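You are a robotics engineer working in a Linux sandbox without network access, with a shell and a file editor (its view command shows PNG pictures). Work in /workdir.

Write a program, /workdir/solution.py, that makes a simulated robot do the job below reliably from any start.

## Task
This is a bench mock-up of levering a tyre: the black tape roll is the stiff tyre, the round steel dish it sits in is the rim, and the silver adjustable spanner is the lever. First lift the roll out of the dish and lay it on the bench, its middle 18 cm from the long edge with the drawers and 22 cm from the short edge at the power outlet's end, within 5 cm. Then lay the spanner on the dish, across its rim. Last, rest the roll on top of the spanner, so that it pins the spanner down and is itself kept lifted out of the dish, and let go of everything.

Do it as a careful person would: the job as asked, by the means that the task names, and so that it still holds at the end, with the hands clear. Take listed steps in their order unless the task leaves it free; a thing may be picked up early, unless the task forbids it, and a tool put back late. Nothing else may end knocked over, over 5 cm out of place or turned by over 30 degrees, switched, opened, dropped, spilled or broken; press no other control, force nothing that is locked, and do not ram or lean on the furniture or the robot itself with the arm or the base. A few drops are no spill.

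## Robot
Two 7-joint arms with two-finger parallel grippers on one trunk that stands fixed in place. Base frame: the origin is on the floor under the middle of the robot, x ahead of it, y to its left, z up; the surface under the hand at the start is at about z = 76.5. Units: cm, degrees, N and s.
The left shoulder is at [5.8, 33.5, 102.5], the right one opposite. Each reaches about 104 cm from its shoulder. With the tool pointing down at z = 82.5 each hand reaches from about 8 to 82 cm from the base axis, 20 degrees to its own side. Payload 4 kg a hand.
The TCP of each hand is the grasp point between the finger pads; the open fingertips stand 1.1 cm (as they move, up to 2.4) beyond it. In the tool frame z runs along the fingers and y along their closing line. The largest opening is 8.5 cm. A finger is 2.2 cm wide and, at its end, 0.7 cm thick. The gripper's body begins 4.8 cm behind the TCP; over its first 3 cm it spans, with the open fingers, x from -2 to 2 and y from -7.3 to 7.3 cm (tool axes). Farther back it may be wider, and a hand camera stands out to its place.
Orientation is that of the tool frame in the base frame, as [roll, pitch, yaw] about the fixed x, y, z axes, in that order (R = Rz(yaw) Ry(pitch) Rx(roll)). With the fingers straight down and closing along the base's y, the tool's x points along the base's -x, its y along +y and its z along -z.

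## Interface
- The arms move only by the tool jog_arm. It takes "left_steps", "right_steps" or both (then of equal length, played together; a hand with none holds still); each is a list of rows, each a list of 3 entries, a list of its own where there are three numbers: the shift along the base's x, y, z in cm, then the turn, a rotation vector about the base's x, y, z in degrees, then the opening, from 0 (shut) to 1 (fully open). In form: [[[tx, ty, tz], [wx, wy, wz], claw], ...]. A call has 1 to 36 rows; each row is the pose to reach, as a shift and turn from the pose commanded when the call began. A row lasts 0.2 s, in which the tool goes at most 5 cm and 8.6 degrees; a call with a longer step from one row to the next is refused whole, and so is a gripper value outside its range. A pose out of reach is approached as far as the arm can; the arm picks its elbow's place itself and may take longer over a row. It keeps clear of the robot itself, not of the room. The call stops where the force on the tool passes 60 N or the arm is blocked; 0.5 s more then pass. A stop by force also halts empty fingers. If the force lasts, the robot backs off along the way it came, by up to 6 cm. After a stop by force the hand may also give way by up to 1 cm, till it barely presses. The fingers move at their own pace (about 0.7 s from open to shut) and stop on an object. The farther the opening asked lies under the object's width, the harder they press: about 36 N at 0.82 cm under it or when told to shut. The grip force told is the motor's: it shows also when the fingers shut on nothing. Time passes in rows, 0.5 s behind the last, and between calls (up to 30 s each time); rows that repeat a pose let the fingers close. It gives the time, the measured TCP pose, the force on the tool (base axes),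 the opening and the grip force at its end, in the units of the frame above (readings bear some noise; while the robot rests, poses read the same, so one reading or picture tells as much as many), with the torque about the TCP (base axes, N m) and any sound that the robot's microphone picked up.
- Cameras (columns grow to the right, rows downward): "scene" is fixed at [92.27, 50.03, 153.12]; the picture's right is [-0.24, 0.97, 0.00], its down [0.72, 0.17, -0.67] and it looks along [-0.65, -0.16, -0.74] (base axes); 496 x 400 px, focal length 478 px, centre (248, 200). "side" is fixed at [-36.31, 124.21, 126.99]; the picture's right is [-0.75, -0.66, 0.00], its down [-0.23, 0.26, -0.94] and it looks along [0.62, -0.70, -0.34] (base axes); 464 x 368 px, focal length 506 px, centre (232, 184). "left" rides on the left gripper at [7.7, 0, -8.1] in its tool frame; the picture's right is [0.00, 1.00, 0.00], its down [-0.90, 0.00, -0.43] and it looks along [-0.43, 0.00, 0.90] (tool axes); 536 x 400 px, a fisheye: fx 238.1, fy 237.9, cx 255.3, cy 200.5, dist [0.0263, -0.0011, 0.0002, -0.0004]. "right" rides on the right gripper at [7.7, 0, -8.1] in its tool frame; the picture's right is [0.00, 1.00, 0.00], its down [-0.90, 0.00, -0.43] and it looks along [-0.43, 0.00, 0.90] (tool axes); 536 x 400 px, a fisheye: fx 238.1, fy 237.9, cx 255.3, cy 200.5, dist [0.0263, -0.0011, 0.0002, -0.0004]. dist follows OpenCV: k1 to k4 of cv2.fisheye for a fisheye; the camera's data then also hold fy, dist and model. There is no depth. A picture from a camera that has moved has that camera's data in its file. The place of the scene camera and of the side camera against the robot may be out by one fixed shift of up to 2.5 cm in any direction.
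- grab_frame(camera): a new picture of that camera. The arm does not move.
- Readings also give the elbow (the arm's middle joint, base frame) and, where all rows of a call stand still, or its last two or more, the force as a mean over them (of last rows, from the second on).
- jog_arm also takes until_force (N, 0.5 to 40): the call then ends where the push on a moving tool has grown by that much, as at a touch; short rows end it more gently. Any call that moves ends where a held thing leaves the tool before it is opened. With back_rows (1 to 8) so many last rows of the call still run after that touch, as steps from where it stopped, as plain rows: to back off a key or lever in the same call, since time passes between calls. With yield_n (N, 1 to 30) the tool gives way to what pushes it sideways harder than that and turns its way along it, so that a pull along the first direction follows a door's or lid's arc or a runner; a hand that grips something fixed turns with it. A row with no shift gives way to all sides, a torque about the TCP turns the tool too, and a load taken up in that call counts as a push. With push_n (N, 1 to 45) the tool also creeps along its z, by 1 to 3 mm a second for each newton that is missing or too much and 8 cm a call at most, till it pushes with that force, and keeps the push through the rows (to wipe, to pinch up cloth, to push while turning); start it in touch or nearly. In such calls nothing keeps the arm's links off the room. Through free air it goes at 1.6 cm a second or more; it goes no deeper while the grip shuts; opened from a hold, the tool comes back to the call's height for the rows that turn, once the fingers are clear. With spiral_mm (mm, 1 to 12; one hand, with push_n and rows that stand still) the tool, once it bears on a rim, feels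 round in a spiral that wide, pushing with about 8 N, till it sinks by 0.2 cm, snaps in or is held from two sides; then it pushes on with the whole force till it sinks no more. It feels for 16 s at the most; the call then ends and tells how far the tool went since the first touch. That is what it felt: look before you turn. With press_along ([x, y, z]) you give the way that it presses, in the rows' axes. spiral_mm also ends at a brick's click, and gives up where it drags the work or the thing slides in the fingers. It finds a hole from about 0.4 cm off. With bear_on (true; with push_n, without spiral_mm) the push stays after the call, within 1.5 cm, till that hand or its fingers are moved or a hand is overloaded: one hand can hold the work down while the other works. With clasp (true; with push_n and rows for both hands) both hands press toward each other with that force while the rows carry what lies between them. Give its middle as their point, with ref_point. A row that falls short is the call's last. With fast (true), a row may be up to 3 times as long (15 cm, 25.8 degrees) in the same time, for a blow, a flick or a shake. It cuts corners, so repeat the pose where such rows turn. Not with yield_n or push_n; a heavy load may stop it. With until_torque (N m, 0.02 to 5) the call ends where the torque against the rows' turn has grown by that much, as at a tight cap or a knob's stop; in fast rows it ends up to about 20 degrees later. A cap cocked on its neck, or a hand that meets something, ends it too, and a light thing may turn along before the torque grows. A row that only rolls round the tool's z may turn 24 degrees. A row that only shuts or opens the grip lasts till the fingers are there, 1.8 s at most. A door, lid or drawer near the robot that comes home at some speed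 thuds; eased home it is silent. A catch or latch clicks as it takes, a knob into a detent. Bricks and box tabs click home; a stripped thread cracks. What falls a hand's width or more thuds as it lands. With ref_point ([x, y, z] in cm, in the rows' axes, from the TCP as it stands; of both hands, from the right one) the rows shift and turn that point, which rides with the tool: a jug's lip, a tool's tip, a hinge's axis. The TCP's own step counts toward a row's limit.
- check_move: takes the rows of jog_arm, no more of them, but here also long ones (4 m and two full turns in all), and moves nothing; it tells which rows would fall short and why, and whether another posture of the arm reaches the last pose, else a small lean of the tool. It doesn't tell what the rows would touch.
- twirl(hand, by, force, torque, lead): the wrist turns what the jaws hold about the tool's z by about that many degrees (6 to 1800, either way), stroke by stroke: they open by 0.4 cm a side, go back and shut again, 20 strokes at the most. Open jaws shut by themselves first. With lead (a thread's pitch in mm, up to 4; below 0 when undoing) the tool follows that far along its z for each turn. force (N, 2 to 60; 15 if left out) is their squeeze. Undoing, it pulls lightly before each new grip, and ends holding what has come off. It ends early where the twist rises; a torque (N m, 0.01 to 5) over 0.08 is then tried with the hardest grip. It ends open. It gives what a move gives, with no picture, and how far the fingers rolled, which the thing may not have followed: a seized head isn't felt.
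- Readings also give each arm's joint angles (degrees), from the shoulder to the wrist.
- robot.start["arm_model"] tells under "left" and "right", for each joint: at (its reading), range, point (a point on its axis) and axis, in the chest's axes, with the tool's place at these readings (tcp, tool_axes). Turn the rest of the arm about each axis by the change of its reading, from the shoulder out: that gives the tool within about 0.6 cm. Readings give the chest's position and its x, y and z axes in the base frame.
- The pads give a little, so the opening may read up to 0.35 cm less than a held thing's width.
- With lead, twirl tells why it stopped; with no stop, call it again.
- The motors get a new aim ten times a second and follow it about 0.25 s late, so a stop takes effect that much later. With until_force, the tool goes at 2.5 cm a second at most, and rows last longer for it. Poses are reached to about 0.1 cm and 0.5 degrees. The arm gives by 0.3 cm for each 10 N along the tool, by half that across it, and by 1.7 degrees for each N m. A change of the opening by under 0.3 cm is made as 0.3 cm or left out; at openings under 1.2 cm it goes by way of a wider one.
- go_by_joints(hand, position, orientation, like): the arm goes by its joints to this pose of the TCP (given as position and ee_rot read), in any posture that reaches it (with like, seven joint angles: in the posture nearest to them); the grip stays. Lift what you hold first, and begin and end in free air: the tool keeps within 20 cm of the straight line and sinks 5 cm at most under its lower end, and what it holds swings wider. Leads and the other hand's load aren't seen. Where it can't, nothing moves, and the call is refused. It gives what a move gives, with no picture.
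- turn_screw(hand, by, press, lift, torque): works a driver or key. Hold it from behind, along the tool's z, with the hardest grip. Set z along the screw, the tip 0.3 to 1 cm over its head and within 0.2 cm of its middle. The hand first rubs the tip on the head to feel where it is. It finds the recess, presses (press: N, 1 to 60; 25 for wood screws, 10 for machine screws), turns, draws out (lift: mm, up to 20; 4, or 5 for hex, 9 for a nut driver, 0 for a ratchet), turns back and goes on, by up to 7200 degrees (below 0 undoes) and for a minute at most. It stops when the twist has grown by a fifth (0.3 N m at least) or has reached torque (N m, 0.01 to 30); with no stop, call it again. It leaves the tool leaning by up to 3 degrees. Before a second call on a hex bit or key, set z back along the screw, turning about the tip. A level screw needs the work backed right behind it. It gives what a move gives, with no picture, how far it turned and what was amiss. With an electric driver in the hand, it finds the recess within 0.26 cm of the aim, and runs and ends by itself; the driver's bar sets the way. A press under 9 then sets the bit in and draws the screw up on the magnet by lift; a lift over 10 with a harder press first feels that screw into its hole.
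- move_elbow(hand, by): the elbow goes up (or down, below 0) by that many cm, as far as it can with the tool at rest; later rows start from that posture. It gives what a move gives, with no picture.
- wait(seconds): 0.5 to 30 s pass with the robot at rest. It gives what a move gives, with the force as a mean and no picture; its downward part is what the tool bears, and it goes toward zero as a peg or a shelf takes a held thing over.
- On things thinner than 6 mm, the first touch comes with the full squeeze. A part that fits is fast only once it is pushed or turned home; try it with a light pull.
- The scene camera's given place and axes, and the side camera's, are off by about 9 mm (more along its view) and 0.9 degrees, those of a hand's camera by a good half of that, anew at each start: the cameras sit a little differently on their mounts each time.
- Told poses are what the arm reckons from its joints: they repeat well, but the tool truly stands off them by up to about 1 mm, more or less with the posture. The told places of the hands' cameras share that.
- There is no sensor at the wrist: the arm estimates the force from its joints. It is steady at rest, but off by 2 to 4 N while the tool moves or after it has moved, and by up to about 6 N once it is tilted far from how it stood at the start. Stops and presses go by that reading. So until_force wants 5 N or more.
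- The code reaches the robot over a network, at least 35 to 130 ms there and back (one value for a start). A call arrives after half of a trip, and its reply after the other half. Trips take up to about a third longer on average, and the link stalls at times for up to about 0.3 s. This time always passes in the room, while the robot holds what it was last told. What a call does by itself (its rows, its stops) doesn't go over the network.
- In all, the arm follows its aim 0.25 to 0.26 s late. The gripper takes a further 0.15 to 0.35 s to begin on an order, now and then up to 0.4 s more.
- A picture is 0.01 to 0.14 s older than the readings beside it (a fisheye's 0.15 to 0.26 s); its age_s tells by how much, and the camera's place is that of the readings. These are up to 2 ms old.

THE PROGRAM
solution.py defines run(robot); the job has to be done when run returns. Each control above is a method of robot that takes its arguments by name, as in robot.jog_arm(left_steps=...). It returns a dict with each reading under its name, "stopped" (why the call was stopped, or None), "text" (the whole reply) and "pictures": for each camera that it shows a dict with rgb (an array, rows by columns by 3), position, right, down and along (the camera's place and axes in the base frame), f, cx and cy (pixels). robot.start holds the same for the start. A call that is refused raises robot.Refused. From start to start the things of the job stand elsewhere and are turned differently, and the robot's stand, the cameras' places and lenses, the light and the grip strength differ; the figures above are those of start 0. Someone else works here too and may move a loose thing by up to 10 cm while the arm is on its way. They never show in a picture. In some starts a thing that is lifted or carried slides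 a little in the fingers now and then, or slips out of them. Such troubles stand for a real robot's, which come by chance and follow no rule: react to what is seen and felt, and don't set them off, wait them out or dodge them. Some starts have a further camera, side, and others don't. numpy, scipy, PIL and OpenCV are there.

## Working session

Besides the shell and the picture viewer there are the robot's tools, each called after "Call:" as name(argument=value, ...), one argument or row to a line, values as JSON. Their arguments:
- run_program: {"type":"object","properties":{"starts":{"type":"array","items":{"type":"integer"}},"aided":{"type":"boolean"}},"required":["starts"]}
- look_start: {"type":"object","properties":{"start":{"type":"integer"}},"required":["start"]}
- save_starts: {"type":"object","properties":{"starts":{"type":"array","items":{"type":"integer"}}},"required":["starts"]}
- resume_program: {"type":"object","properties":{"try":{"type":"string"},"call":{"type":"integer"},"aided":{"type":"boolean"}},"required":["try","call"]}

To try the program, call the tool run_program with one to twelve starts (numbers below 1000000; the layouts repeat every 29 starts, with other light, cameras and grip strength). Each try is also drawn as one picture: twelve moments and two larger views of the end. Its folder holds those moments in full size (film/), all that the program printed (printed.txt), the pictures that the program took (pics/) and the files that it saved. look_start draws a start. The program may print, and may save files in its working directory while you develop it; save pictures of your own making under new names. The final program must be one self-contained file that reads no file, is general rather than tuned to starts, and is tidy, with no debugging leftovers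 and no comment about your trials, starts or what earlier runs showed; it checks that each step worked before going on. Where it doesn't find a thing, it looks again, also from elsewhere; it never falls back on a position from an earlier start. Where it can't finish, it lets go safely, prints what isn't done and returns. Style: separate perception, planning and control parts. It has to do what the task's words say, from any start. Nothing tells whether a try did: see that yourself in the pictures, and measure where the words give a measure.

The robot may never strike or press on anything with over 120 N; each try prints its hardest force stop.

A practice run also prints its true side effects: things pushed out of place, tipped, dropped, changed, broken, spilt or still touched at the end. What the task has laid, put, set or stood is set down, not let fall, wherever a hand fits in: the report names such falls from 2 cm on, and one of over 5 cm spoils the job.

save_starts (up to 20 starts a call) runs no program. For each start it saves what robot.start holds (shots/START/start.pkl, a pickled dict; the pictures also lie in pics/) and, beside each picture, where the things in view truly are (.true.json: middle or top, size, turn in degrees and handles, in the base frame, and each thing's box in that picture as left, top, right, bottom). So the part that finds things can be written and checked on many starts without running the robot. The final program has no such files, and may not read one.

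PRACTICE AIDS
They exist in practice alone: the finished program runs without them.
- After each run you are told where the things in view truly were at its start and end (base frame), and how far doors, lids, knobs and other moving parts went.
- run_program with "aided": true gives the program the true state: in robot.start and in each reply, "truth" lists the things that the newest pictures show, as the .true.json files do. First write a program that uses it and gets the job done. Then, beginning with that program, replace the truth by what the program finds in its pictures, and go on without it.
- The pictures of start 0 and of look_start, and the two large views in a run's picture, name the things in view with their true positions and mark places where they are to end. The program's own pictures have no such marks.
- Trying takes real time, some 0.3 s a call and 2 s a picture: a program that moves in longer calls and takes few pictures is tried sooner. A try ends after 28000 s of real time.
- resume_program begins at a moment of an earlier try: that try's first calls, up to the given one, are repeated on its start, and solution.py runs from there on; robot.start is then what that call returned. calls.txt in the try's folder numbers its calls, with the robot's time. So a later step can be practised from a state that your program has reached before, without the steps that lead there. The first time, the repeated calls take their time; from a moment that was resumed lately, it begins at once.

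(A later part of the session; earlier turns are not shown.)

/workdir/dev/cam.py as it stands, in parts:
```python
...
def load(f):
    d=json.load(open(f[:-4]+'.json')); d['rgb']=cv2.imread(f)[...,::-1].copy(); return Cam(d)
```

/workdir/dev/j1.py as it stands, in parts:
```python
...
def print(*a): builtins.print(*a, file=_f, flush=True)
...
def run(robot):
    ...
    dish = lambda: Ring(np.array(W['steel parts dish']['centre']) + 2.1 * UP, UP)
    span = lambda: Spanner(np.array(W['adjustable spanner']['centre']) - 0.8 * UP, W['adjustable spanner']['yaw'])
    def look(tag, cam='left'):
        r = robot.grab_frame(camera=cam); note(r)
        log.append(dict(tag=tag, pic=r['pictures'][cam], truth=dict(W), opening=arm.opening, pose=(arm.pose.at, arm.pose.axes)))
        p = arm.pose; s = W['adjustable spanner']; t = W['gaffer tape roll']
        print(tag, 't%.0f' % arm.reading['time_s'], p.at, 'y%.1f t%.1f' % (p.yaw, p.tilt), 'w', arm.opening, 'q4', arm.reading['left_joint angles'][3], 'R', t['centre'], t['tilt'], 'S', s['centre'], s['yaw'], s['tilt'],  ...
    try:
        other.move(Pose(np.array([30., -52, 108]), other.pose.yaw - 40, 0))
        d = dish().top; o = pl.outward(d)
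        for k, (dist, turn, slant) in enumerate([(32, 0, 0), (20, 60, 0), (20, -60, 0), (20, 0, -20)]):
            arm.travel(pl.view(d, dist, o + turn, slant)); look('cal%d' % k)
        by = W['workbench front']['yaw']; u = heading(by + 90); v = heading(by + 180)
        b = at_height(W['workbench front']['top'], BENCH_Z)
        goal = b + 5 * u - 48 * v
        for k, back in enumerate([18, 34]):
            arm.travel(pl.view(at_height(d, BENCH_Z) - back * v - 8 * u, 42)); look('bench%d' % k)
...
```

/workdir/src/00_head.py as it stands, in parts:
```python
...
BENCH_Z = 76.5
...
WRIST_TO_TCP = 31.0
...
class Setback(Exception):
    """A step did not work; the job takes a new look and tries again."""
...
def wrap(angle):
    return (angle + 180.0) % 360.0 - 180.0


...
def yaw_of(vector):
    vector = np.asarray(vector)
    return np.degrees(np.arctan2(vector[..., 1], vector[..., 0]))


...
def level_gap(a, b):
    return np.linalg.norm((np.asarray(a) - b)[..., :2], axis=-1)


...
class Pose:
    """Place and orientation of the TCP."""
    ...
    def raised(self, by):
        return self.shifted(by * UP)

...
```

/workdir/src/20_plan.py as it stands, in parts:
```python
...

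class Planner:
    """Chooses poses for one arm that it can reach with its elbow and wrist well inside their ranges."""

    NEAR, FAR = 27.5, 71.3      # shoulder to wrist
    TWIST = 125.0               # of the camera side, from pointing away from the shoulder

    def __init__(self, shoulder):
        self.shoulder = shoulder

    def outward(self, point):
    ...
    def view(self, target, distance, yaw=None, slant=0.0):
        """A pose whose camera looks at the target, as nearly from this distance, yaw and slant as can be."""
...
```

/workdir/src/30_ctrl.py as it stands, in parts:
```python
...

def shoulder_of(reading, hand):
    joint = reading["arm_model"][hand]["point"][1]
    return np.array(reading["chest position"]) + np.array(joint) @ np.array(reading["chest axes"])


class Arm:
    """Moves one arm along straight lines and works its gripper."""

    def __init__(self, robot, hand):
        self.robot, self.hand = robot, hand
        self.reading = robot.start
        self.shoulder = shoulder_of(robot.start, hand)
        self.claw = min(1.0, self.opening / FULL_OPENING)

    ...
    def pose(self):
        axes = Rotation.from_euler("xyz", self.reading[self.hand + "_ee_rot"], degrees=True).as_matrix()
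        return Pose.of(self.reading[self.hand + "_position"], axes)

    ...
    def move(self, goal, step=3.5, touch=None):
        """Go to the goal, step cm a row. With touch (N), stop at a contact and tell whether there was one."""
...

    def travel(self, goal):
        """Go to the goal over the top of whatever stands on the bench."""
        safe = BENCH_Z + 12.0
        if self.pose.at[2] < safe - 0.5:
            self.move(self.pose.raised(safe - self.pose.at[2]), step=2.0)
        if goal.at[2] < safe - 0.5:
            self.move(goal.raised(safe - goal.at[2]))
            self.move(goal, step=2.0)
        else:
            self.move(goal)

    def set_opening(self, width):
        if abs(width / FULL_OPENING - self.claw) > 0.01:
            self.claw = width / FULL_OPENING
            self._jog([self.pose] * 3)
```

```bash
cd /workdir; cat runs/010*/trace.txt | cut -c1-370
```

```text
cal0 t11 [ 68.41   4.72 102.52] y-23.9 t20.2 w 8.5 q4 58.9 R [72.1, 2.8, 79.1] 0 S [93.2, 27.7, 77.3] -128.0 0 D [72.1, 2.8, 78.6]
SETBACK the arm fell short of its aim time_s: 11.8
left_position: [68.4, 4.72, 102.52]
left_ee_rot: [179.6, -20.2, -23.9]
left_force: [2.9, 0.0, 1.4]
left_wrist_torque: [-0.09, 0.56, -0.04]
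left_gripper_width: 8.5
left_grasp_force: 0.0
left_joint angles: [175.2, -58.2, 96.9, 58.9, 69.2, 83.1, -30.8]
left_elbow: [41.4, 34.69, 125.2]
left hand out of reach, approached as far as the arm can: row 1 (row 1: joint 1 at its end (1 is at the shoulder); short by 1.6 cm and 6.0 degrees)
right_position: [30.0, -51.99, 108.05]
right_ee_rot: [-179.8, -0.1, 139.9]
right_force: [-1.5, -2.5, -0.9]
right_wrist_torque: [0.15, -0.07, -0.08]
right_gripper_width: 8.5
right_grasp_force: 0.1
right_joint angles: [-110.2, 25.0, -100.3, 99.1, 24.7, 86.2, 147.0]
right_elbow: [-1.11, -48.72, 140.91]
left joints allow a turn about the tool's z of: [200.0, -140.0]
chest position: [0.01, 0.0, 102.46]
chest axes: [[1.0, 0.0, 0.0], [0.0, 1.0, 0.0], [0.0, 0.0, 1.0]]
fail t12 [ 68.4    4.72 102.52] y-23.9 t20.2 w 8.5 q4 58.9 R [72.1, 2.8, 79.1] 0 S [93.2, 27.7, 77.3] -128.0 0 D [72.1, 2.8, 78.6]
```

```bash
cd /workdir; python3 - <<'E'
s=open('src/20_plan.py').read()
s=s.replace('''class Planner:
    """Chooses''','''class Linkage:
    """One arm's joints as the robot describes them."""

    def __init__(self, start, hand):
        model = start["arm_model"][hand]
        origin, chest = np.array(start["chest position"]), np.array(start["chest axes"])
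        self.at, self.limits = np.array(model["at"]), np.array(model["range"]).T
        self.points = origin + np.array(model["point"]) @ chest
        self.joint_axes = np.array(model["axis"]) @ chest
        self.tcp = origin + np.array(model["tcp"]) @ chest
        self.tool = Rotation.from_euler("xyz", start[hand + "_ee_rot"], degrees=True).as_matrix()
        self.shoulder = self.points[1]

    def tool_at(self, joints):
        turns = Rotation.from_rotvec(self.joint_axes * (joints - self.at)[:, None], degrees=True).as_matrix()
        at, axes = self.tcp, self.tool
        for turn, point in zip(turns[::-1], self.points[::-1]):
            at, axes = point + turn @ (at - point), turn @ axes
        return at, axes

    def posture(self, pose):
        """Joint angles for a pose, with the elbow up."""
        wanted = pose.axes
        outward = yaw_of(pose.at - WRIST_TO_TCP * wanted[:, 2] - self.shoulder)
        sense = self.joint_axes[0, 2]
        guess = np.array([sense * outward, 35.0, 0.0, 80.0, 0.0, 55.0, sense * wrap(pose.yaw - outward)])

        def misfit(joints):
            at, axes = self.tool_at(joints)
            return np.r_[at - pose.at, 30.0 * (axes - wanted).ravel(), 0.01 * joints[2], 0.004 * joints[4]]

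        return least_squares(misfit, np.clip(guess, *(self.limits + [[1], [-1]])), bounds=self.limits).x


class Planner:
    """Chooses''')
open('src/20_plan.py','w').write(s)
s=open('src/30_ctrl.py').read()
a=s.index('def shoulder_of'); b=s.index('class Arm')
s=s[:a]+s[b:]
s=s.replace("self.shoulder = shoulder_of(robot.start, hand)","self.linkage = Linkage(robot.start, hand)\n        self.shoulder = self.linkage.shoulder")
a=s.index('    def travel'); b=s.index('    def set_opening')
s=s[:a]+'''    def _swing(self, goal):
        """Go by the joints, into the elbow-up posture; along a straight line if the robot refuses that."""
        angles = Rotation.from_matrix(goal.axes).as_euler("xyz", degrees=True)
        try:
            self.reading = self.robot.go_by_joints(
                hand=self.hand, position=goal.at.tolist(), orientation=angles.tolist(),
                like=self.linkage.posture(goal).tolist())
        except self.robot.Refused as e:
            print('REFUSED', e)
            self.move(goal)
        if self.reading["stopped"]:
            raise Setback(f"the arm {self.reading['stopped'].split(';')[0]}")

    def travel(self, goal):
        """Take the empty hand to the goal, over the top of whatever stands on the bench."""
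        safe = BENCH_Z + 13.0
        if level_gap(goal.at, self.pose.at) > 10.0 or abs(wrap(goal.yaw - self.pose.yaw)) > 20.0:
            if self.pose.at[2] < safe - 0.5:
                self.move(self.pose.raised(safe - self.pose.at[2]), step=2.0)
            self._swing(goal.raised(max(safe - goal.at[2], 0.0)))
        elif level_gap(goal.at, self.pose.at) > 1.5 and goal.at[2] < self.pose.at[2] - 1.0:
            self.move(goal.raised(min(self.pose.at[2], safe) - goal.at[2]) if goal.at[2] < safe else goal)
        self.move(goal, step=2.5)

'''+s[b:]
open('src/30_ctrl.py','w').write(s)
s=open('dev/j1.py').read()
s=s.replace("other.move(Pose(np.array([30., -52, 108]), other.pose.yaw - 40, 0))","other.travel(Pose(np.array([28., -48, 112]), -33, 0)); print(other.reading['text'])")
s=s.replace("'q4', arm.reading['left_joint angles'][3]","'q', [round(q) for q in arm.reading['left_joint angles']]")
open('dev/j1.py','w').write(s)
E
cat src/00_head.py src/20_plan.py src/30_ctrl.py dev/j1.py > solution.py;  python3 -c "
import solution as s, numpy as np,pickle,time,builtins
st=pickle.load(open('shots/3/start.pkl','rb'))
for h,sg in (('left',1),('right',-1)):
  L=s.Linkage(st,h); pl=s.Planner(L.shoulder)
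  for d in ([72.1,2.8,80.7],[44,43*sg,80.7],[26,52*sg,77]):
    d=np.array(d)
    for t in (0,60,-110):
        g=pl.view(d,20,pl.outward(d)+t); t0=time.time(); q=L.posture(g); print(h,round(g.yaw-pl.outward(d)),g.tilt,q.round(), (L.tool_at(q)[0]-g.at).round(2),round(time.time()-t0,2))
"; rm trace.txt
```

```text
left 0 20.0 [24. 44.  0. 71.  0. 45. -0.] [0. 0. 0.] 0.01
left 60 20.0 [ 36.  58.   2.  42.  17.  74. -75.] [ 0. -0.  0.] 0.0
left -75 20.0 [ 12.  68.  -3.  26. -18.  85.  88.] [ 0. -0.  0.] 0.0
left 0 20.0 [-15.   7.   0. 135.   1.  18.  -2.] [-0.  0.  0.] 0.01
left 60 20.0 [   9.   18.    2.  119.   28.   44. -103.] [ 0. -0.  0.] 0.01
left -105 20.0 [-34.  30.  -1.  99. -18.  64. 133.] [-0.  0.  0.] 0.01
left 0 5.0 [-44.   7.   0. 138.   0.  30.  -1.] [-0.  0.  0.] 0.01
left 60 20.0 [ -11.    8.    1.  136.   31.   42. -117.] [ 0. -0.  0.] 0.01
left -110 10.0 [-58.  17.  -1. 126. -12.  43. 132.] [-0.  0.  0.] 0.01
right 0 20.0 [28. 47. -0. 64. -0. 49.  1.] [-0.  0.  0.] 0.01
right 60 20.0 [ 17.  64.  -2.  30. -17.  80.  73.] [0. 0. 0.] 0.0
right -65 30.0 [ 46.  64.   4.  35.  27.  77. -85.] [0. 0. 0.] 0.01
right 0 20.0 [-16.   7.  -0. 135.  -2.  18.   3.] [0. 0. 0.] 0.01
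right 60 20.0 [-38.  18.  -2. 119. -28.  44. 103.] [ 0. -0.  0.] 0.01
right -105 20.0 [   5.   29.    1.   99.   18.   64. -132.] [0. 0. 0.] 0.0
right 0 5.0 [-44.   7.  -0. 138.  -0.  30.   2.] [0. 0. 0.] 0.01
right 60 20.0 [-77.   8.  -1. 136. -31.  42. 118.] [-0. -0.  0.] 0.01
right -110 10.0 [ -29.   16.    1.  126.   12.   44. -132.] [0. 0. 0.] 0.01
```

Call:
run_program(
  starts=[3],
  aided=true,
)

```text
start 3: the program ran to its end; ended at 156 s after 92 calls; force stops 0; side effects: none; picture: runs/011_start3/film.png
truly, at the start (base frame, cm): gaffer tape roll middle [72.1, 2.8, 79.1], turned -135.0 degrees; workbench front top [84.8, 26.9, 76.5], turned -135.0 degrees; adjustable spanner middle [93.2, 27.7, 77.3], turned -128.0 degrees; steel parts dish middle [72.1, 2.8, 78.6], turned -135.0 degrees; right bench drawer middle [57.2, -3.9, 65.5], slid to 0.0 (shut 0.0, open 32.0); battery charger middle [78.5, -34.6, 81.8], turned -135.0 degrees; flat washer middle [87.0, -16.9, 76.6], turned -135.0 degrees
truly, at the end (base frame, cm): gaffer tape roll middle [71.9, 2.6, 83.0], turned -141.0 degrees; workbench front top [84.8, 26.9, 76.5], turned -135.0 degrees; adjustable spanner middle [72.5, 2.6, 81.4], turned 165.0 degrees; steel parts dish middle [72.1, 2.8, 78.6], turned -135.0 degrees; medium lag bolt middle [88.2, 0.5, 77.3], turned -135.0 degrees; short lag bolt middle [92.4, -1.6, 77.3], turned -135.0 degrees; right bench drawer middle [57.2, -3.9, 65.5], slid to 0.0 (shut 0.0, open 32.0); flat washer middle [87.0, -16.9, 76.6], turned -135.0 degrees; flat washer middle [93.0, -10.9, 76.6], turned -135.0 degrees; flat washer middle [90.6, -14.5, 76.6], turned -135.0 degrees; middle bench drawer middle [86.7, 25.7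, 65.5], slid to 0.0 (shut 0.0, open 32.0); impact socket middle [106.8, 3.6, 78.4], turned -135.0 degrees; grey thermometer trigger middle [105.0, 20.4, 78.6], slid to -0.0 (shut 0.0, open 0.7); battery charger middle [78.5, -34.6, 81.8], turned -135.0 degrees; infrared thermometer middle [104.9, 18.5, 78.6], turned 135.0 degrees
truly, parts that move: right bench drawer slides from 0 (shut) to 320 (open) mm: 0 at the start, 0 to 0 on the way, 0 at the end; middle bench drawer slides from 0 (shut) to 320 (open) mm: 0 at the start, 0 to 0 on the way, 0 at the end; grey thermometer trigger slides from 0 (shut) to 7 (open) mm: -0 at the start, -0 to -0 on the way, -0 at the end
```

```bash
cd /workdir; cat runs/011*/trace.txt | grep -v "^left_\|^chest" | cut -c1-200
```

```text
time_s: 10.4
right_position: [28.01, -48.01, 112.0]
right_ee_rot: [180.0, 0.0, -33.0]
right_force: [-1.9, -2.3, -0.5]
right_mean force: [-1.88, -2.18, -0.48]
right_wrist_torque: [0.31, -0.26, 0.08]
right_gripper_width: 8.5
right_grasp_force: 0.0
right_joint angles: [-123.5, 20.9, -114.5, 97.6, 18.9, 91.4, -25.0]
right_elbow: [-3.22, -44.28, 141.99]
right joints allow a turn about the tool's z of: [170.0, -240.0]
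cal0 t19 [ 68.25   4.47 102.39] y-24.6 t19.9 w 8.5 q [25, 39, 1, 57, 0, 64, 0] R [72.1, 2.8, 79.1] 0 S [93.2, 27.7, 77.3] -128.0 0 D [72.1, 2.8, 78.6]
cal1 t25 [68.63  0.32 90.46] y35.9 t20.0 w 8.5 q [37, 58, 4, 42, 16, 74, -75] R [72.1, 2.8, 79.1] 0 S [93.2, 27.7, 77.3] -128.0 0 D [72.1, 2.8, 78.6]
cal2 t35 [71.68  7.05 90.49] y-84.2 t19.7 w 8.5 q [13, 57, -2, 43, -18, 74, 75] R [72.1, 2.8, 79.1] 0 S [93.2, 27.7, 77.3] -128.0 0 D [72.1, 2.8, 78.6]
cal3 t40 [70.62  3.48 91.24] y-24.2 t5.2 w 8.5 q [25, 61, 0, 30, 0, 83, 0] R [72.1, 2.8, 79.1] 0 S [93.2, 27.7, 77.3] -128.0 0 D [72.1, 2.8, 78.6]
bench0 t45 [ 50.53  -1.72 108.18] y-38.2 t19.9 w 8.5 q [38, 21, 0, 78, 0, 62, 0] R [72.1, 2.8, 79.1] 0 S [93.2, 27.7, 77.3] -128.0 0 D [72.1, 2.8, 78.6]
bench1 t48 [ 40.09 -12.28 108.29] y-53.4 t20.0 w 8.5 q [52, 21, -2, 77, 0, 62, 1] R [72.1, 2.8, 79.1] 0 S [93.2, 27.7, 77.3] -128.0 0 D [72.1, 2.8, 78.6]
rollview t51 [67.8   3.47 90.16] y-9.6 t20.0 w 8.5 q [29, 45, 2, 69, 7, 47, -23] R [72.1, 2.8, 79.1] 0 S [93.2, 27.7, 77.3] -128.0 0 D [72.1, 2.8, 78.6]
rollpre t56 [72.83  7.36 84.98] y-9.3 t1.9 w 2.69 q [21, 69, -2, 24, 2, 85, -12] R [72.1, 2.8, 79.1] 0 S [93.2, 27.7, 77.3] -128.0 0 D [72.1, 2.8, 78.6]
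False False
rollgrip t64 [72.79  6.89 81.03] y-9.6 t1.9 w 1.96 q [21, 70, -2, 28, 2, 80, -12] R [72.3, 2.4, 79.1] 0 S [93.2, 27.7, 77.3] -128.0 0 D [72.1, 2.8, 78.6]
rolllift t66 [72.74  6.79 85.01] y-9.7 t1.9 w 1.96 q [21, 69, -2, 24, 2, 85, -12] R [72.2, 2.3, 83.1] 0 S [93.2, 27.7, 77.3] -128.0 0 D [72.1, 2.8, 78.6]
rollhover t72 [57.23 -7.05 80.59] y-42.1 t1.9 w 1.96 q [35, 58, -7, 58, 7, 63, 0] R [54.4, -10.5, 78.6] 0 S [93.2, 27.7, 77.3] -128.0 0 D [72.1, 2.8, 78.6]
True
rolldown t75 [57.27 -7.07 79.68] y-42.2 t2.0 w 1.96 q [35, 59, -8, 58, 7, 62, 0] R [54.4, -10.5, 77.7] 0 S [93.2, 27.7, 77.3] -128.0 0 D [72.1, 2.8, 78.6]
rolllaid t83 [51.21 -7.69 89.27] y-42.1 t19.9 w 8.47 q [37, 36, -8, 89, 8, 35, -6] R [54.5, -10.5, 77.7] 0 S [93.2, 27.7, 77.3] -128.0 0 D [72.1, 2.8, 78.6]
spanview t88 [87.11 24.68 90.2 ] y27.0 t29.9 w 8.47 q [14, 64, 4, 33, 17, 60, -45] R [54.5, -10.5, 77.7] 0 S [93.2, 27.7, 77.3] -128.0 0 D [72.1, 2.8, 78.6]
grip Pose(at=array([91.50964253, 25.94010945, 79.16651116]), yaw=np.float64(37.0), tilt=np.float64(43.0), bank=0.0) (np.float64(2.4275006516268194), np.float64(-0.24852305058275334)) -15.0
spanpre t91 [91.43 25.98 83.14] y36.9 t43.0 w 8.47 q [19, 76, 16, 28, 23, 54, -66] R [54.5, -10.5, 77.7] 0 S [93.2, 27.7, 77.3] -128.0 0 D [72.1, 2.8, 78.6]
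False
spanin t96 [91.56 25.94 79.18] y37.0 t43.0 w 5.49 q [20, 79, 17, 27, 23, 51, -68] R [54.5, -10.5, 77.7] 0 S [93.2, 27.7, 77.3] -128.0 0 D [72.1, 2.8, 78.6]
spangrip t98 [91.56 25.95 79.23] y37.1 t43.0 w 2.34 q [20, 79, 17, 27, 23, 51, -68] R [54.5, -10.5, 77.7] 0 S [93.2, 27.7, 77.3] -131.0 1 D [72.1, 2.8, 78.6]
spanlift t100 [91.57 25.93 84.68] y37.0 t43.0 w 2.27 q [19, 75, 16, 26, 23, 55, -65] R [54.5, -10.5, 77.7] 0 S [93.2, 27.6, 82.7] -134.0 4 D [72.1, 2.8, 78.6]
spanhover t106 [70.29  3.32 84.98] y-24.4 t43.1 w 2.27 q [29, 45, 7, 96, 44, -6, -47] R [54.5, -10.5, 77.7] 0 S [72.8, 2.9, 82.9] 165.0 4 D [72.1, 2.8, 78.6]
True
spandown t110 [70.06  3.05 83.56] y-24.3 t43.0 w 2.24 q [33, 47, 12, 96, 47, -9, -53] R [54.5, -10.5, 77.7] 0 S [72.5, 2.6, 81.5] 165.0 4 D [72.1, 2.8, 78.6]
spanlaid t118 [68.29  4.58 92.46] y-24.2 t20.1 w 8.5 q [11, 46, -28, 68, 27, 51, -17] R [54.5, -10.5, 77.7] 0 S [72.5, 2.6, 81.4] 165.0 0 D [72.1, 2.8, 78.6]
rollview t121 [51.34 -7.63 88.59] y-42.1 t20.0 w 8.5 q [41, 36, -1, 90, 1, 34, 0] R [54.5, -10.5, 77.7] 0 S [72.5, 2.6, 81.4] 165.0 0 D [72.1, 2.8, 78.6]
rollpre t127 [ 51.27 -13.85  83.43] y-41.9 t6.9 w 3.99 q [46, 52, 0, 64, 1, 57, -5] R [54.5, -10.5, 77.7] 0 S [72.5, 2.6, 81.4] 165.0 0 D [72.1, 2.8, 78.6]
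False
rollgrip t131 [ 51.34 -13.9   79.44] y-41.8 t6.8 w 1.93 q [46, 55, 0, 66, 0, 52, -4] R [54.8, -10.6, 77.7] 0 S [72.5, 2.6, 81.4] 165.0 0 D [72.1, 2.8, 78.6]
rolllift t134 [ 51.38 -13.8   86.19] y-41.9 t6.9 w 1.93 q [46, 51, 0, 62, 1, 60, -5] R [54.8, -10.5, 84.5] 1 S [72.5, 2.6, 81.4] 165.0 0 D [72.1, 2.8, 78.6]
stackhover t139 [70.39 -1.74 86.05] y-14.9 t7.2 w 1.93 q [30, 65, 5, 32, -3, 77, -13] R [71.9, 2.7, 84.4] 1 S [72.5, 2.6, 81.4] 165.0 0 D [72.1, 2.8, 78.6]
True
stackdown t142 [70.44 -1.81 84.96] y-15.0 t6.9 w 1.93 q [30, 66, 5, 31, -3, 76, -13] R [71.9, 2.6, 83.3] 1 S [72.5, 2.6, 81.4] 165.0 0 D [72.1, 2.8, 78.6]
stackopen t144 [70.45 -1.81 84.97] y-15.0 t6.9 w 3.64 q [30, 66, 5, 31, -3, 76, -13] R [71.9, 2.6, 83.0] 3 S [72.5, 2.6, 81.4] 165.0 0 D [72.1, 2.8, 78.6]
stacked t150 [68.22  4.54 95.42] y-24.6 t20.0 w 8.5 q [25, 41, 2, 66, -2, 52, 1] R [71.9, 2.6, 83.0] 3 S [72.5, 2.6, 81.4] 165.0 0 D [72.1, 2.8, 78.6]
end t150 [68.22  4.54 95.42] y-24.6 t20.0 w 8.5 q [25, 41, 2, 66, -2, 52, 1] R [71.9, 2.6, 83.0] 3 S [72.5, 2.6, 81.4] 165.0 0 D [72.1, 2.8, 78.6]
end t150 [68.22  4.54 95.42] y-24.6 t20.0 w 8.5 q [25, 41, 2, 66, -2, 52, 1] R [71.9, 2.6, 83.0] 3 S [72.5, 2.6, 81.4] 165.0 0 D [72.1, 2.8, 78.6]
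offset (np.float64(0.5795554957734355), np.float64(0.15529142706151092))
```

View /workdir/runs/011_start3/film.png

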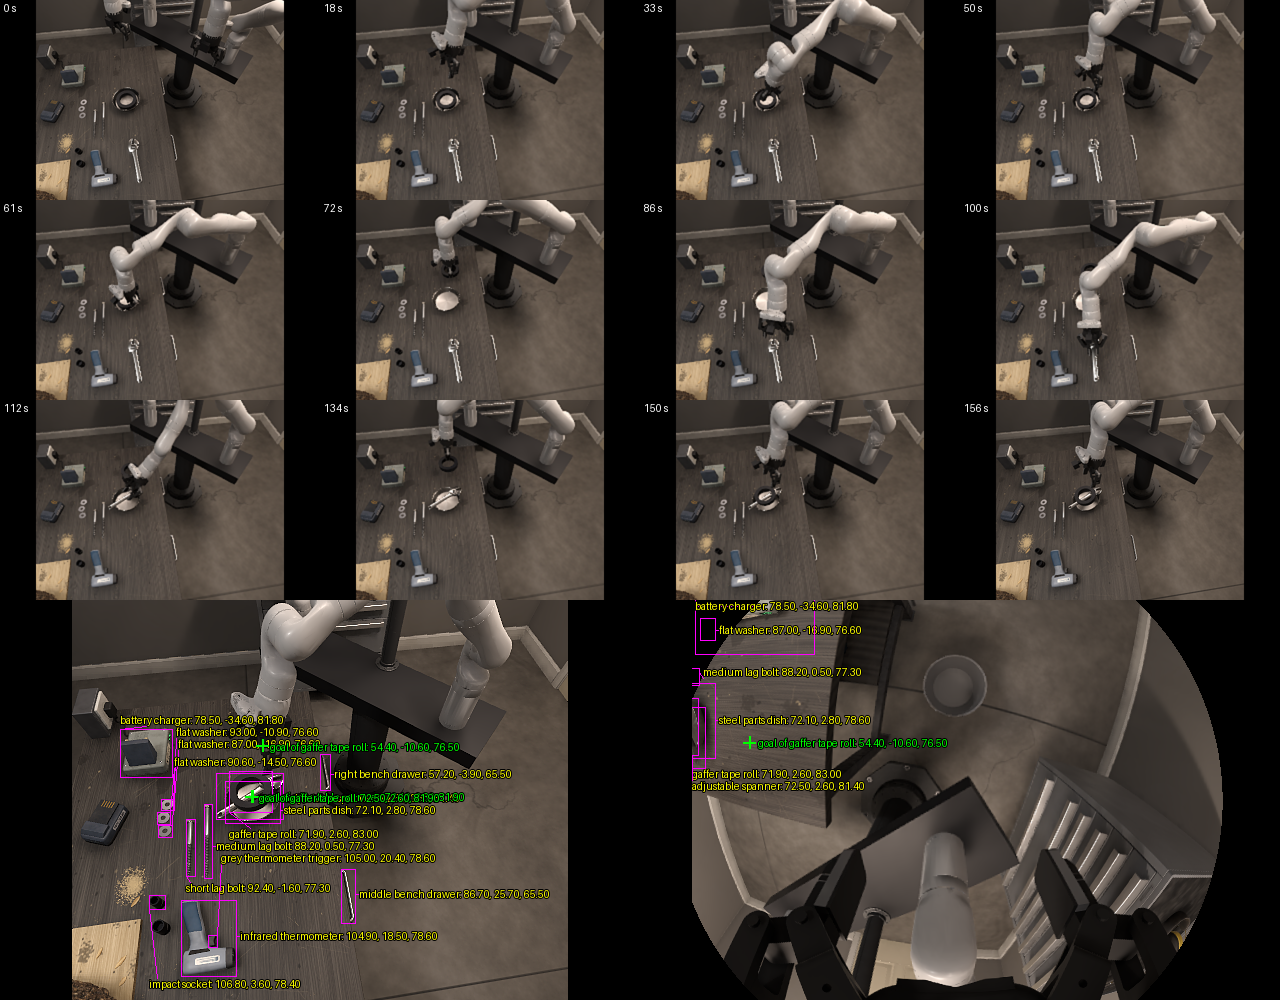

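```bash
cd /workdir; sed -i "s/other.travel(Pose(np.array(\[28., -48, 112\]), -33, 0)); print(other.reading\['text'\])/other.travel(Pose(np.array([40., -52, 108]), -29, 0)); print(other.reading['right_joint angles'])/" dev/j1.py; cat src/00_head.py src/20_plan.py src/30_ctrl.py dev/j1.py > solution.py
```

```text
(no output)
```

Call:
run_program(
  starts=[24,9,17,7,43,52,37,20,12,57],
  aided=true,
)

```text
start 24: the program ran to its end; ended at 97 s after 57 calls; force stops 0; side effects: none; picture: runs/012_start24/film.png
truly, at the start (base frame, cm): gaffer tape roll middle [65.1, 2.8, 79.1], turned -135.0 degrees; workbench front top [77.8, 26.9, 76.5], turned -135.0 degrees; adjustable spanner middle [87.0, 35.8, 77.3], turned 82.0 degrees; steel parts dish middle [65.1, 2.8, 78.6], turned -135.0 degrees; battery charger plug middle [69.5, -53.9, 82.9], turned -135.0 degrees; battery charger cord middle [69.1, -48.5, 77.3]; battery charger middle [71.4, -34.6, 81.8], turned -135.0 degrees
truly, at the end (base frame, cm): gaffer tape roll middle [47.6, -10.7, 77.7], turned -152.0 degrees; workbench front top [77.8, 26.9, 76.5], turned -135.0 degrees; adjustable spanner middle [85.8, 36.5, 77.3], turned 60.0 degrees; steel parts dish middle [65.0, 2.8, 78.6], turned -135.0 degrees; grey thermometer trigger middle [97.9, 20.4, 78.6], slid to -0.0 (shut 0.0, open 0.7); infrared thermometer middle [97.8, 18.5, 78.6], turned 135.0 degrees; bench brush middle [117.5, 36.0, 79.1], turned -131.0 degrees; impact socket middle [102.9, 8.9, 78.5], turned -135.0 degrees; wood chip middle [115.3, 17.7, 76.6], turned -85.0 degrees; impact socket middle [99.7, 3.6, 78.4], turned -135.0 degrees; medium lag bolt middle [81.1, 0.5, 77.3], turned -135.0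 degrees; battery charger plug middle [69.5, -53.9, 82.9], turned -135.0 degrees; short lag bolt middle [85.3, -1.6, 77.3], turned -135.0 degrees; wood chip middle [113.1, 7.1, 77.8], turned 5.0 degrees; wood chip middle [126.2, 29.4, 76.6], turned -44.0 degrees; wood chip middle [102.9, -1.7, 76.6], turned 8.0 degrees
truly, parts that move: right bench drawer slides from 0 (shut) to 320 (open) mm: 0 at the start, 0 to 0 on the way, 0 at the end; grey thermometer trigger slides from 0 (shut) to 7 (open) mm: -0 at the start, -0 to -0 on the way, -0 at the end

start 9: the program ran to its end; ended at 183 s after 99 calls; force stops 0; side effects: none; picture: runs/012_start9/film.png
truly, at the start (base frame, cm): gaffer tape roll middle [44.0, 43.0, 79.1], turned -90.0 degrees; workbench front top [36.0, 69.0, 76.5], turned -90.0 degrees; adjustable spanner middle [26.3, 52.4, 77.3], turned 81.0 degrees; steel parts dish middle [44.0, 43.0, 78.6], turned -90.0 degrees; medium lag bolt middle [57.0, 52.7, 77.3], turned -90.0 degrees; short lag bolt middle [61.5, 54.2, 77.3], turned -90.0 degrees; flat washer middle [68.5, 48.0, 76.6], turned -90.0 degrees; impact socket middle [68.0, 68.0, 78.4], turned -90.0 degrees; grey thermometer trigger middle [54.9, 78.7, 78.6], slid to -0.0 (shut 0.0, open 0.7); flat washer middle [69.3, 43.8, 76.6], turned -90.0 degrees; infrared thermometer middle [56.1, 77.2, 78.6], turned 180.0 degrees; impact socket middle [66.5, 74.0, 78.5], turned -90.0 degrees; flat washer middle [68.5, 39.6, 76.6], turned -90.0 degrees; wood chip middle [74.0, 66.5, 76.6], turned 53.0 degrees; middle bench drawer middle [38.2, 69.5, 65.5], slid to 0.0 (shut 0.0, open 32.0); battery pack middle [83.9, 44.2, 78.9], turned 70.0 degrees
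truly, at the end (base frame, cm): gaffer tape roll middle [44.0, 42.9, 83.0], turned -92.0 degrees; workbench front top [36.0, 69.0, 76.5], turned -90.0 degrees; adjustable spanner middle [43.5, 42.8, 81.4], turned 12.0 degrees; steel parts dish middle [44.0, 43.0, 78.6], turned -90.0 degrees; medium lag bolt middle [57.0, 52.7, 77.3], turned -90.0 degrees; short lag bolt middle [61.5, 54.2, 77.3], turned -90.0 degrees; flat washer middle [68.5, 39.6, 76.6], turned -90.0 degrees; flat washer middle [68.5, 48.0, 76.6], turned -90.0 degrees; flat washer middle [69.3, 43.8, 76.6], turned -90.0 degrees; impact socket middle [68.0, 68.0, 78.4], turned -90.0 degrees; grey thermometer trigger middle [54.9, 78.7, 78.6], slid to -0.0 (shut 0.0, open 0.7); battery charger middle [75.0, 21.0, 81.8], turned -90.0 degrees; infrared thermometer middle [56.1, 77.2, 78.6], turned 180.0 degrees
truly, parts that move: grey thermometer trigger slides from 0 (shut) to 7 (open) mm: -0 at the start, -0 to -0 on the way, -0 at the end; middle bench drawer slides from 0 (shut) to 320 (open) mm: 0 at the start, 0 to 0 on the way, 0 at the end; right bench drawer slides from 0 (shut) to 320 (open) mm: 0 at the start, 0 to 0 on the way, 0 at the end

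start 17: the program ran to its end; ended at 101 s after 60 calls; force stops 0; side effects: none; picture: runs/012_start17/film.png
truly, at the start (base frame, cm): gaffer tape roll middle [75.7, -0.7, 79.1], turned -135.0 degrees; workbench front top [88.4, 23.4, 76.5], turned -135.0 degrees; adjustable spanner middle [86.3, 31.7, 77.3], turned 21.0 degrees; steel parts dish middle [75.7, -0.7, 78.6], turned -135.0 degrees
truly, at the end (base frame, cm): gaffer tape roll middle [58.0, -14.1, 77.7], turned -141.0 degrees; workbench front top [88.4, 23.4, 76.5], turned -135.0 degrees; adjustable spanner middle [75.4, 0.1, 81.4], turned -26.0 degrees; steel parts dish middle [75.7, -0.7, 78.6], turned -135.0 degrees; medium lag bolt middle [91.7, -3.0, 77.3], turned -135.0 degrees; short lag bolt middle [95.9, -5.2, 77.3], turned -135.0 degrees; flat washer middle [90.6, -20.4, 76.6], turned -135.0 degrees; flat washer middle [96.5, -14.5, 76.6], turned -135.0 degrees; flat washer middle [94.1, -18.0, 76.6], turned -135.0 degrees; impact socket middle [110.3, 0.0, 78.4], turned -135.0 degrees; grey thermometer trigger middle [108.5, 16.9, 78.6], slid to -0.0 (shut 0.0, open 0.7); battery charger middle [82.0, -38.2, 81.8], turned -135.0 degrees; infrared thermometer middle [108.4, 15.0, 78.6], turned 135.0 degrees; impact socket middle [113.5, 5.3, 78.5], turned -135.0 degrees; wood chip middle [113.5, -5.3, 76.6], turned 8.0 degrees; battery pack middle [104.8, -28.0, 78.9], turned 25.0 degrees
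truly, parts that move: right bench drawer slides from 0 (shut) to 320 (open) mm: 0 at the start, 0 to 0 on the way, 0 at the end; middle bench drawer slides from 0 (shut) to 320 (open) mm: 0 at the start, 0 to 0 on the way, 0 at the end; grey thermometer trigger slides from 0 (shut) to 7 (open) mm: -0 at the start, -0 to -0 on the way, -0 at the end; left bench drawer slides from 0 (shut) to 320 (open) mm: 0 at the start, 0 to 0 on the way, 0 at the end

start 7: the program ran to its end; ended at 154 s after 92 calls; force stops 0; side effects: none; picture: runs/012_start7/film.png
truly, at the start (base frame, cm): gaffer tape roll middle [65.1, -4.2, 79.1], turned -135.0 degrees; workbench front top [77.8, 19.8, 76.5], turned -135.0 degrees; adjustable spanner middle [87.2, 23.0, 77.3], turned -111.0 degrees; steel parts dish middle [65.1, -4.2, 78.6], turned -135.0 degrees; right bench drawer middle [50.1, -10.9, 65.5], slid to 0.0 (shut 0.0, open 32.0)
truly, at the end (base frame, cm): gaffer tape roll middle [65.1, -4.2, 83.0], turned -122.0 degrees; workbench front top [77.8, 19.8, 76.5], turned -135.0 degrees; adjustable spanner middle [65.6, -4.4, 81.4], turned 156.0 degrees; steel parts dish middle [65.1, -4.2, 78.6], turned -135.0 degrees; medium lag bolt middle [81.1, -6.5, 77.3], turned -135.0 degrees; short lag bolt middle [85.3, -8.7, 77.3], turned -135.0 degrees; flat washer middle [80.0, -24.0, 76.6], turned -135.0 degrees; flat washer middle [85.9, -18.0, 76.6], turned -135.0 degrees; flat washer middle [83.5, -21.6, 76.6], turned -135.0 degrees; battery charger plug middle [69.5, -61.0, 82.9], turned -135.0 degrees; impact socket middle [99.7, -3.5, 78.4], turned -135.0 degrees; battery charger cord middle [69.1, -55.6, 77.3]; grey thermometer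 trigger middle [97.9, 13.3, 78.6], slid to -0.0 (shut 0.0, open 0.7); battery charger middle [71.4, -41.7, 81.8], turned -135.0 degrees; infrared thermometer middle [97.8, 11.4, 78.6], turned 135.0 degrees; impact socket middle [102.9, 1.8, 78.5], turned -135.0 degrees
truly, parts that move: right bench drawer slides from 0 (shut) to 320 (open) mm: 0 at the start, 0 to 0 on the way, 0 at the end; middle bench drawer slides from 0 (shut) to 320 (open) mm: 0 at the start, 0 to 0 on the way, 0 at the end; grey thermometer trigger slides from 0 (shut) to 7 (open) mm: -0 at the start, -0 to -0 on the way, -0 at the end; grey thermometer unit key slides from 0 (shut) to 2 (open) mm: -0 at the start, -0 to -0 on the way, -0 at the end

start 43: the program ran to its end; ended at 149 s after 92 calls; force stops 0; side effects: none; picture: runs/012_start43/film.png
truly, at the start (base frame, cm): gaffer tape roll middle [72.1, -4.2, 79.1], turned -135.0 degrees; workbench front top [84.8, 19.8, 76.5], turned -135.0 degrees; adjustable spanner middle [83.6, 12.4, 77.3], turned 60.0 degrees; steel parts dish middle [72.1, -4.2, 78.6], turned -135.0 degrees; right bench drawer middle [57.2, -10.9, 65.5], slid to 0.0 (shut 0.0, open 32.0)
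truly, at the end (base frame, cm): gaffer tape roll middle [72.1, -4.2, 83.0], turned -141.0 degrees; workbench front top [84.8, 19.8, 76.5], turned -135.0 degrees; adjustable spanner middle [71.7, -3.9, 81.4], turned -26.0 degrees; steel parts dish middle [72.1, -4.2, 78.6], turned -135.0 degrees; medium lag bolt middle [88.2, -6.5, 77.3], turned -135.0 degrees; short lag bolt middle [92.4, -8.7, 77.3], turned -135.0 degrees; flat washer middle [87.0, -24.0, 76.6], turned -135.0 degrees; flat washer middle [93.0, -18.0, 76.6], turned -135.0 degrees; flat washer middle [90.6, -21.5, 76.6], turned -135.0 degrees; impact socket middle [106.8, -3.5, 78.4], turned -135.0 degrees; grey thermometer trigger middle [105.0, 13.3, 78.6], slid to -0.0 (shut 0.0, open 0.7); battery charger middle [78.5, -41.7, 81.8], turned -135.0 degrees; infrared thermometer middle [104.9, 11.4, 78.6], turned 135.0 degrees; battery charger plug middle [76.6, -61.0, 82.9], turned -135.0 degrees
truly, parts that move: right bench drawer slides from 0 (shut) to 320 (open) mm: 0 at the start, 0 to 0 on the way, 0 at the end; middle bench drawer slides from 0 (shut) to 320 (open) mm: 0 at the start, 0 to 0 on the way, 0 at the end; grey thermometer trigger slides from 0 (shut) to 7 (open) mm: -0 at the start, -0 to -0 on the way, -0 at the end

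start 52: the program ran to its end; ended at 150 s after 92 calls; force stops 0; side effects: none; picture: runs/012_start52/film.png
truly, at the start (base frame, cm): gaffer tape roll middle [68.6, -7.8, 79.1], turned -135.0 degrees; workbench front top [81.3, 16.3, 76.5], turned -135.0 degrees; adjustable spanner middle [94.4, 22.7, 77.3], turned 40.0 degrees; steel parts dish middle [68.6, -7.8, 78.6], turned -135.0 degrees; right bench drawer middle [53.7, -14.5, 65.5], slid to 0.0 (shut 0.0, open 32.0)
truly, at the end (base frame, cm): gaffer tape roll middle [68.7, -7.7, 83.0], turned -112.0 degrees; workbench front top [81.3, 16.3, 76.5], turned -135.0 degrees; adjustable spanner middle [68.2, -7.5, 81.4], turned -29.0 degrees; steel parts dish middle [68.6, -7.8, 78.6], turned -135.0 degrees; medium lag bolt middle [84.7, -10.1, 77.3], turned -135.0 degrees; short lag bolt middle [88.9, -12.2, 77.3], turned -135.0 degrees; right bench drawer middle [53.7, -14.5, 65.5], slid to 0.0 (shut 0.0, open 32.0); flat washer middle [83.5, -27.5, 76.6], turned -135.0 degrees; flat washer middle [89.4, -21.6, 76.6], turned -135.0 degrees; flat washer middle [87.0, -25.1, 76.6], turned -135.0 degrees; middle bench drawer middle [83.2, 15.1, 65.5], slid to 0.0 (shut 0.0, open 32.0); impact socket middle [103.2, -7.1, 78.4], turned -135.0 degrees; battery charger plug middle [73.1, -64.6, 82.9], turned -135.0 degrees; grey thermometer trigger middle [101.5, 9.8, 78.6], slid to -0.0 (shut 0.0, open 0.7); battery charger middle [75.0, -45.3, 81.8], turned -135.0 degrees; infrared thermometer middle [101.3, 7.9, 78.6], turned 135.0 degrees
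truly, parts that move: right bench drawer slides from 0 (shut) to 320 (open) mm: 0 at the start, 0 to 0 on the way, 0 at the end; middle bench drawer slides from 0 (shut) to 320 (open) mm: 0 at the start, 0 to 0 on the way, 0 at the end; grey thermometer trigger slides from 0 (shut) to 7 (open) mm: -0 at the start, -0 to -0 on the way, -0 at the end; left bench drawer slides from 0 (shut) to 320 (open) mm: 0 at the start, 0 to 0 on the way, 0 at the end

start 37: the program ran to its end; ended at 100 s after 57 calls; force stops 0; side effects: none; picture: runs/012_start37/film.png
truly, at the start (base frame, cm): gaffer tape roll middle [68.6, -0.7, 79.1], turned -135.0 degrees; workbench front top [81.3, 23.3, 76.5], turned -135.0 degrees; adjustable spanner middle [66.9, 16.4, 77.3], turned -129.0 degrees; steel parts dish middle [68.6, -0.7, 78.6], turned -135.0 degrees; battery charger middle [75.0, -38.2, 81.8], turned -135.0 degrees; right bench drawer middle [53.7, -7.4, 65.5], slid to 0.0 (shut 0.0, open 32.0); flat washer middle [83.5, -20.4, 76.6], turned -135.0 degrees; flat washer middle [87.0, -18.0, 76.6], turned -135.0 degrees; battery charger cord middle [72.7, -52.1, 77.3]; battery charger plug middle [73.1, -57.5, 82.9], turned -135.0 degrees; medium lag bolt middle [84.7, -3.0, 77.3], turned -135.0 degrees; flat washer middle [89.4, -14.5, 76.6], turned -135.0 degrees; short lag bolt middle [88.9, -5.2, 77.3], turned -135.0 degrees
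truly, at the end (base frame, cm): gaffer tape roll middle [50.9, -14.2, 77.7], turned -143.0 degrees; workbench front top [81.3, 23.3, 76.5], turned -135.0 degrees; adjustable spanner middle [67.7, 15.3, 77.3], turned -122.0 degrees; steel parts dish middle [68.6, -0.7, 78.6], turned -135.0 degrees; medium lag bolt middle [84.7, -3.0, 77.3], turned -135.0 degrees; short lag bolt middle [88.9, -5.2, 77.3], turned -135.0 degrees; right bench drawer middle [53.7, -7.4, 65.5], slid to 0.0 (shut 0.0, open 32.0); flat washer middle [89.4, -14.5, 76.6], turned -135.0 degrees; flat washer middle [87.0, -18.0, 76.6], turned -135.0 degrees; flat washer middle [83.5, -20.4, 76.6], turned -135.0 degrees; battery charger plug middle [73.1, -57.5, 82.9], turned -135.0 degrees; battery charger cord middle [72.7, -52.1, 77.3]
truly, parts that move: right bench drawer slides from 0 (shut) to 320 (open) mm: 0 at the start, 0 to 0 on the way, 0 at the end; grey thermometer trigger slides from 0 (shut) to 7 (open) mm: -0 at the start, -0 to -0 on the way, -0 at the end

start 20: the program ran to its end; ended at 182 s after 99 calls; force stops 0; side effects: none; picture: runs/012_start20/film.png
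truly, at the start (base frame, cm): gaffer tape roll middle [44.0, 43.0, 79.1], turned -90.0 degrees; workbench front top [36.0, 69.0, 76.5], turned -90.0 degrees; adjustable spanner middle [32.3, 71.1, 77.3], turned 90.0 degrees; steel parts dish middle [44.0, 43.0, 78.6], turned -90.0 degrees; medium lag bolt middle [57.0, 52.7, 77.3], turned -90.0 degrees; short lag bolt middle [61.5, 54.2, 77.3], turned -90.0 degrees; grey thermometer trigger middle [54.9, 78.7, 78.6], slid to -0.0 (shut 0.0, open 0.7); infrared thermometer middle [56.1, 77.2, 78.6], turned 180.0 degrees; impact socket middle [68.0, 68.0, 78.4], turned -90.0 degrees; flat washer middle [68.5, 48.0, 76.6], turned -90.0 degrees; impact socket middle [66.5, 74.0, 78.5], turned -90.0 degrees; flat washer middle [69.3, 43.8, 76.6], turned -90.0 degrees; flat washer middle [68.5, 39.6, 76.6], turned -90.0 degrees; middle bench drawer middle [38.2, 69.5, 65.5], slid to 0.0 (shut 0.0, open 32.0)
truly, at the end (base frame, cm): gaffer tape roll middle [44.6, 43.1, 83.0], turned -90.0 degrees; workbench front top [36.0, 69.0, 76.5], turned -90.0 degrees; adjustable spanner middle [44.0, 43.0, 81.4], turned 14.0 degrees; steel parts dish middle [44.0, 43.0, 78.6], turned -90.0 degrees; medium lag bolt middle [57.0, 52.7, 77.3], turned -90.0 degrees; short lag bolt middle [61.5, 54.2, 77.3], turned -90.0 degrees; right bench drawer middle [38.2, 27.7, 65.5], slid to 0.0 (shut 0.0, open 32.0); flat washer middle [68.5, 39.6, 76.6], turned -90.0 degrees; flat washer middle [68.5, 48.0, 76.6], turned -90.0 degrees; flat washer middle [69.3, 43.8, 76.6], turned -90.0 degrees; middle bench drawer middle [38.2, 69.5, 65.5], slid to 0.0 (shut 0.0, open 32.0); impact socket middle [68.0, 68.0, 78.4], turned -90.0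 degrees; grey thermometer trigger middle [54.9, 78.7, 78.6], slid to -0.0 (shut 0.0, open 0.7); battery charger middle [75.0, 21.0, 81.8], turned -90.0 degrees; infrared thermometer middle [56.1, 77.2, 78.6], turned 180.0 degrees
truly, parts that move: grey thermometer trigger slides from 0 (shut) to 7 (open) mm: -0 at the start, -0 to -0 on the way, -0 at the end; middle bench drawer slides from 0 (shut) to 320 (open) mm: 0 at the start, 0 to 0 on the way, 0 at the end; right bench drawer slides from 0 (shut) to 320 (open) mm: 0 at the start, 0 to 0 on the way, 0 at the end

start 12: the program ran to its end; ended at 153 s after 92 calls; force stops 0; side effects: none; picture: runs/012_start12/film.png
truly, at the start (base frame, cm): gaffer tape roll middle [72.1, 2.8, 79.1], turned -135.0 degrees; workbench front top [84.8, 26.9, 76.5], turned -135.0 degrees; adjustable spanner middle [94.7, 34.0, 77.3], turned -142.0 degrees; steel parts dish middle [72.1, 2.8, 78.6], turned -135.0 degrees; right bench drawer middle [57.2, -3.9, 65.5], slid to 0.0 (shut 0.0, open 32.0)
truly, at the end (base frame, cm): gaffer tape roll middle [72.0, 2.8, 83.0], turned -159.0 degrees; workbench front top [84.8, 26.9, 76.5], turned -135.0 degrees; adjustable spanner middle [72.6, 2.6, 81.4], turned 156.0 degrees; steel parts dish middle [72.1, 2.8, 78.6], turned -135.0 degrees; medium lag bolt middle [88.2, 0.5, 77.3], turned -135.0 degrees; short lag bolt middle [92.4, -1.6, 77.3], turned -135.0 degrees; right bench drawer middle [57.2, -3.9, 65.5], slid to 0.0 (shut 0.0, open 32.0); flat washer middle [87.0, -16.9, 76.6], turned -135.0 degrees; flat washer middle [93.0, -10.9, 76.6], turned -135.0 degrees; flat washer middle [90.6, -14.5, 76.6], turned -135.0 degrees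; middle bench drawer middle [86.7, 25.7, 65.5], slid to 0.0 (shut 0.0, open 32.0); impact socket middle [106.8, 3.6, 78.4], turned -135.0 degrees; battery charger middle [78.5, -34.6, 81.8], turned -135.0 degrees; grey thermometer trigger middle [105.0, 20.4, 78.6], slid to -0.0 (shut 0.0, open 0.7); battery charger plug middle [76.6, -53.9, 82.9], turned -135.0 degrees; infrared thermometer middle [104.9, 18.5, 78.6], turned 135.0 degrees
truly, parts that move: right bench drawer slides from 0 (shut) to 320 (open) mm: 0 at the start, 0 to 0 on the way, 0 at the end; middle bench drawer slides from 0 (shut) to 320 (open) mm: 0 at the start, 0 to 0 on the way, 0 at the end; grey thermometer trigger slides from 0 (shut) to 7 (open) mm: -0 at the start, -0 to -0 on the way, -0 at the end; left bench drawer slides from 0 (shut) to 320 (open) mm: 0 at the start, 0 to 0 on the way, 0 at the end

start 57: the program ran to its end; ended at 155 s after 92 calls; force stops 0; side effects: none; picture: runs/012_start57/film.png
truly, at the start (base frame, cm): gaffer tape roll middle [68.6, -7.8, 79.1], turned -135.0 degrees; workbench front top [81.3, 16.3, 76.5], turned -135.0 degrees; adjustable spanner middle [88.4, 24.5, 77.3], turned 102.0 degrees; steel parts dish middle [68.6, -7.8, 78.6], turned -135.0 degrees; right bench drawer middle [53.7, -14.5, 65.5], slid to 0.0 (shut 0.0, open 32.0); medium lag bolt middle [84.7, -10.1, 77.3], turned -135.0 degrees; flat washer middle [83.5, -27.5, 76.6], turned -135.0 degrees; battery charger middle [75.0, -45.2, 81.8], turned -135.0 degrees; short lag bolt middle [88.9, -12.2, 77.3], turned -135.0 degrees; flat washer middle [87.0, -25.1, 76.6], turned -135.0 degrees
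truly, at the end (base frame, cm): gaffer tape roll middle [68.6, -7.8, 83.0], turned -125.0 degrees; workbench front top [81.3, 16.3, 76.5], turned -135.0 degrees; adjustable spanner middle [69.0, -8.1, 81.4], turned 140.0 degrees; steel parts dish middle [68.6, -7.8, 78.6], turned -135.0 degrees; medium lag bolt middle [84.7, -10.1, 77.3], turned -135.0 degrees; short lag bolt middle [88.9, -12.2, 77.3], turned -135.0 degrees; right bench drawer middle [53.7, -14.5, 65.5], slid to 0.0 (shut 0.0, open 32.0); flat washer middle [83.5, -27.5, 76.6], turned -135.0 degrees; flat washer middle [89.5, -21.5, 76.6], turned -135.0 degrees; flat washer middle [87.0, -25.1, 76.6], turned -135.0 degrees; middle bench drawer middle [83.2, 15.1, 65.5], slid to 0.0 (shut 0.0, open 32.0); impact socket middle [103.2, -7.1, 78.4], turned -135.0 degrees; battery charger plug middle [73.1, -64.6, 82.9], turned -135.0 degrees; grey thermometer trigger middle [101.5, 9.8, 78.6], slid to -0.0 (shut 0.0, open 0.7); battery charger middle [75.0, -45.2, 81.8], turned -135.0 degrees; infrared thermometer middle [101.3, 7.9, 78.6], turned 135.0 degrees
truly, parts that move: right bench drawer slides from 0 (shut) to 320 (open) mm: 0 at the start, 0 to 0 on the way, 0 at the end; middle bench drawer slides from 0 (shut) to 320 (open) mm: 0 at the start, 0 to 0 on the way, 0 at the end; grey thermometer trigger slides from 0 (shut) to 7 (open) mm: -0 at the start, -0 to -0 on the way, -0 at the end
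```

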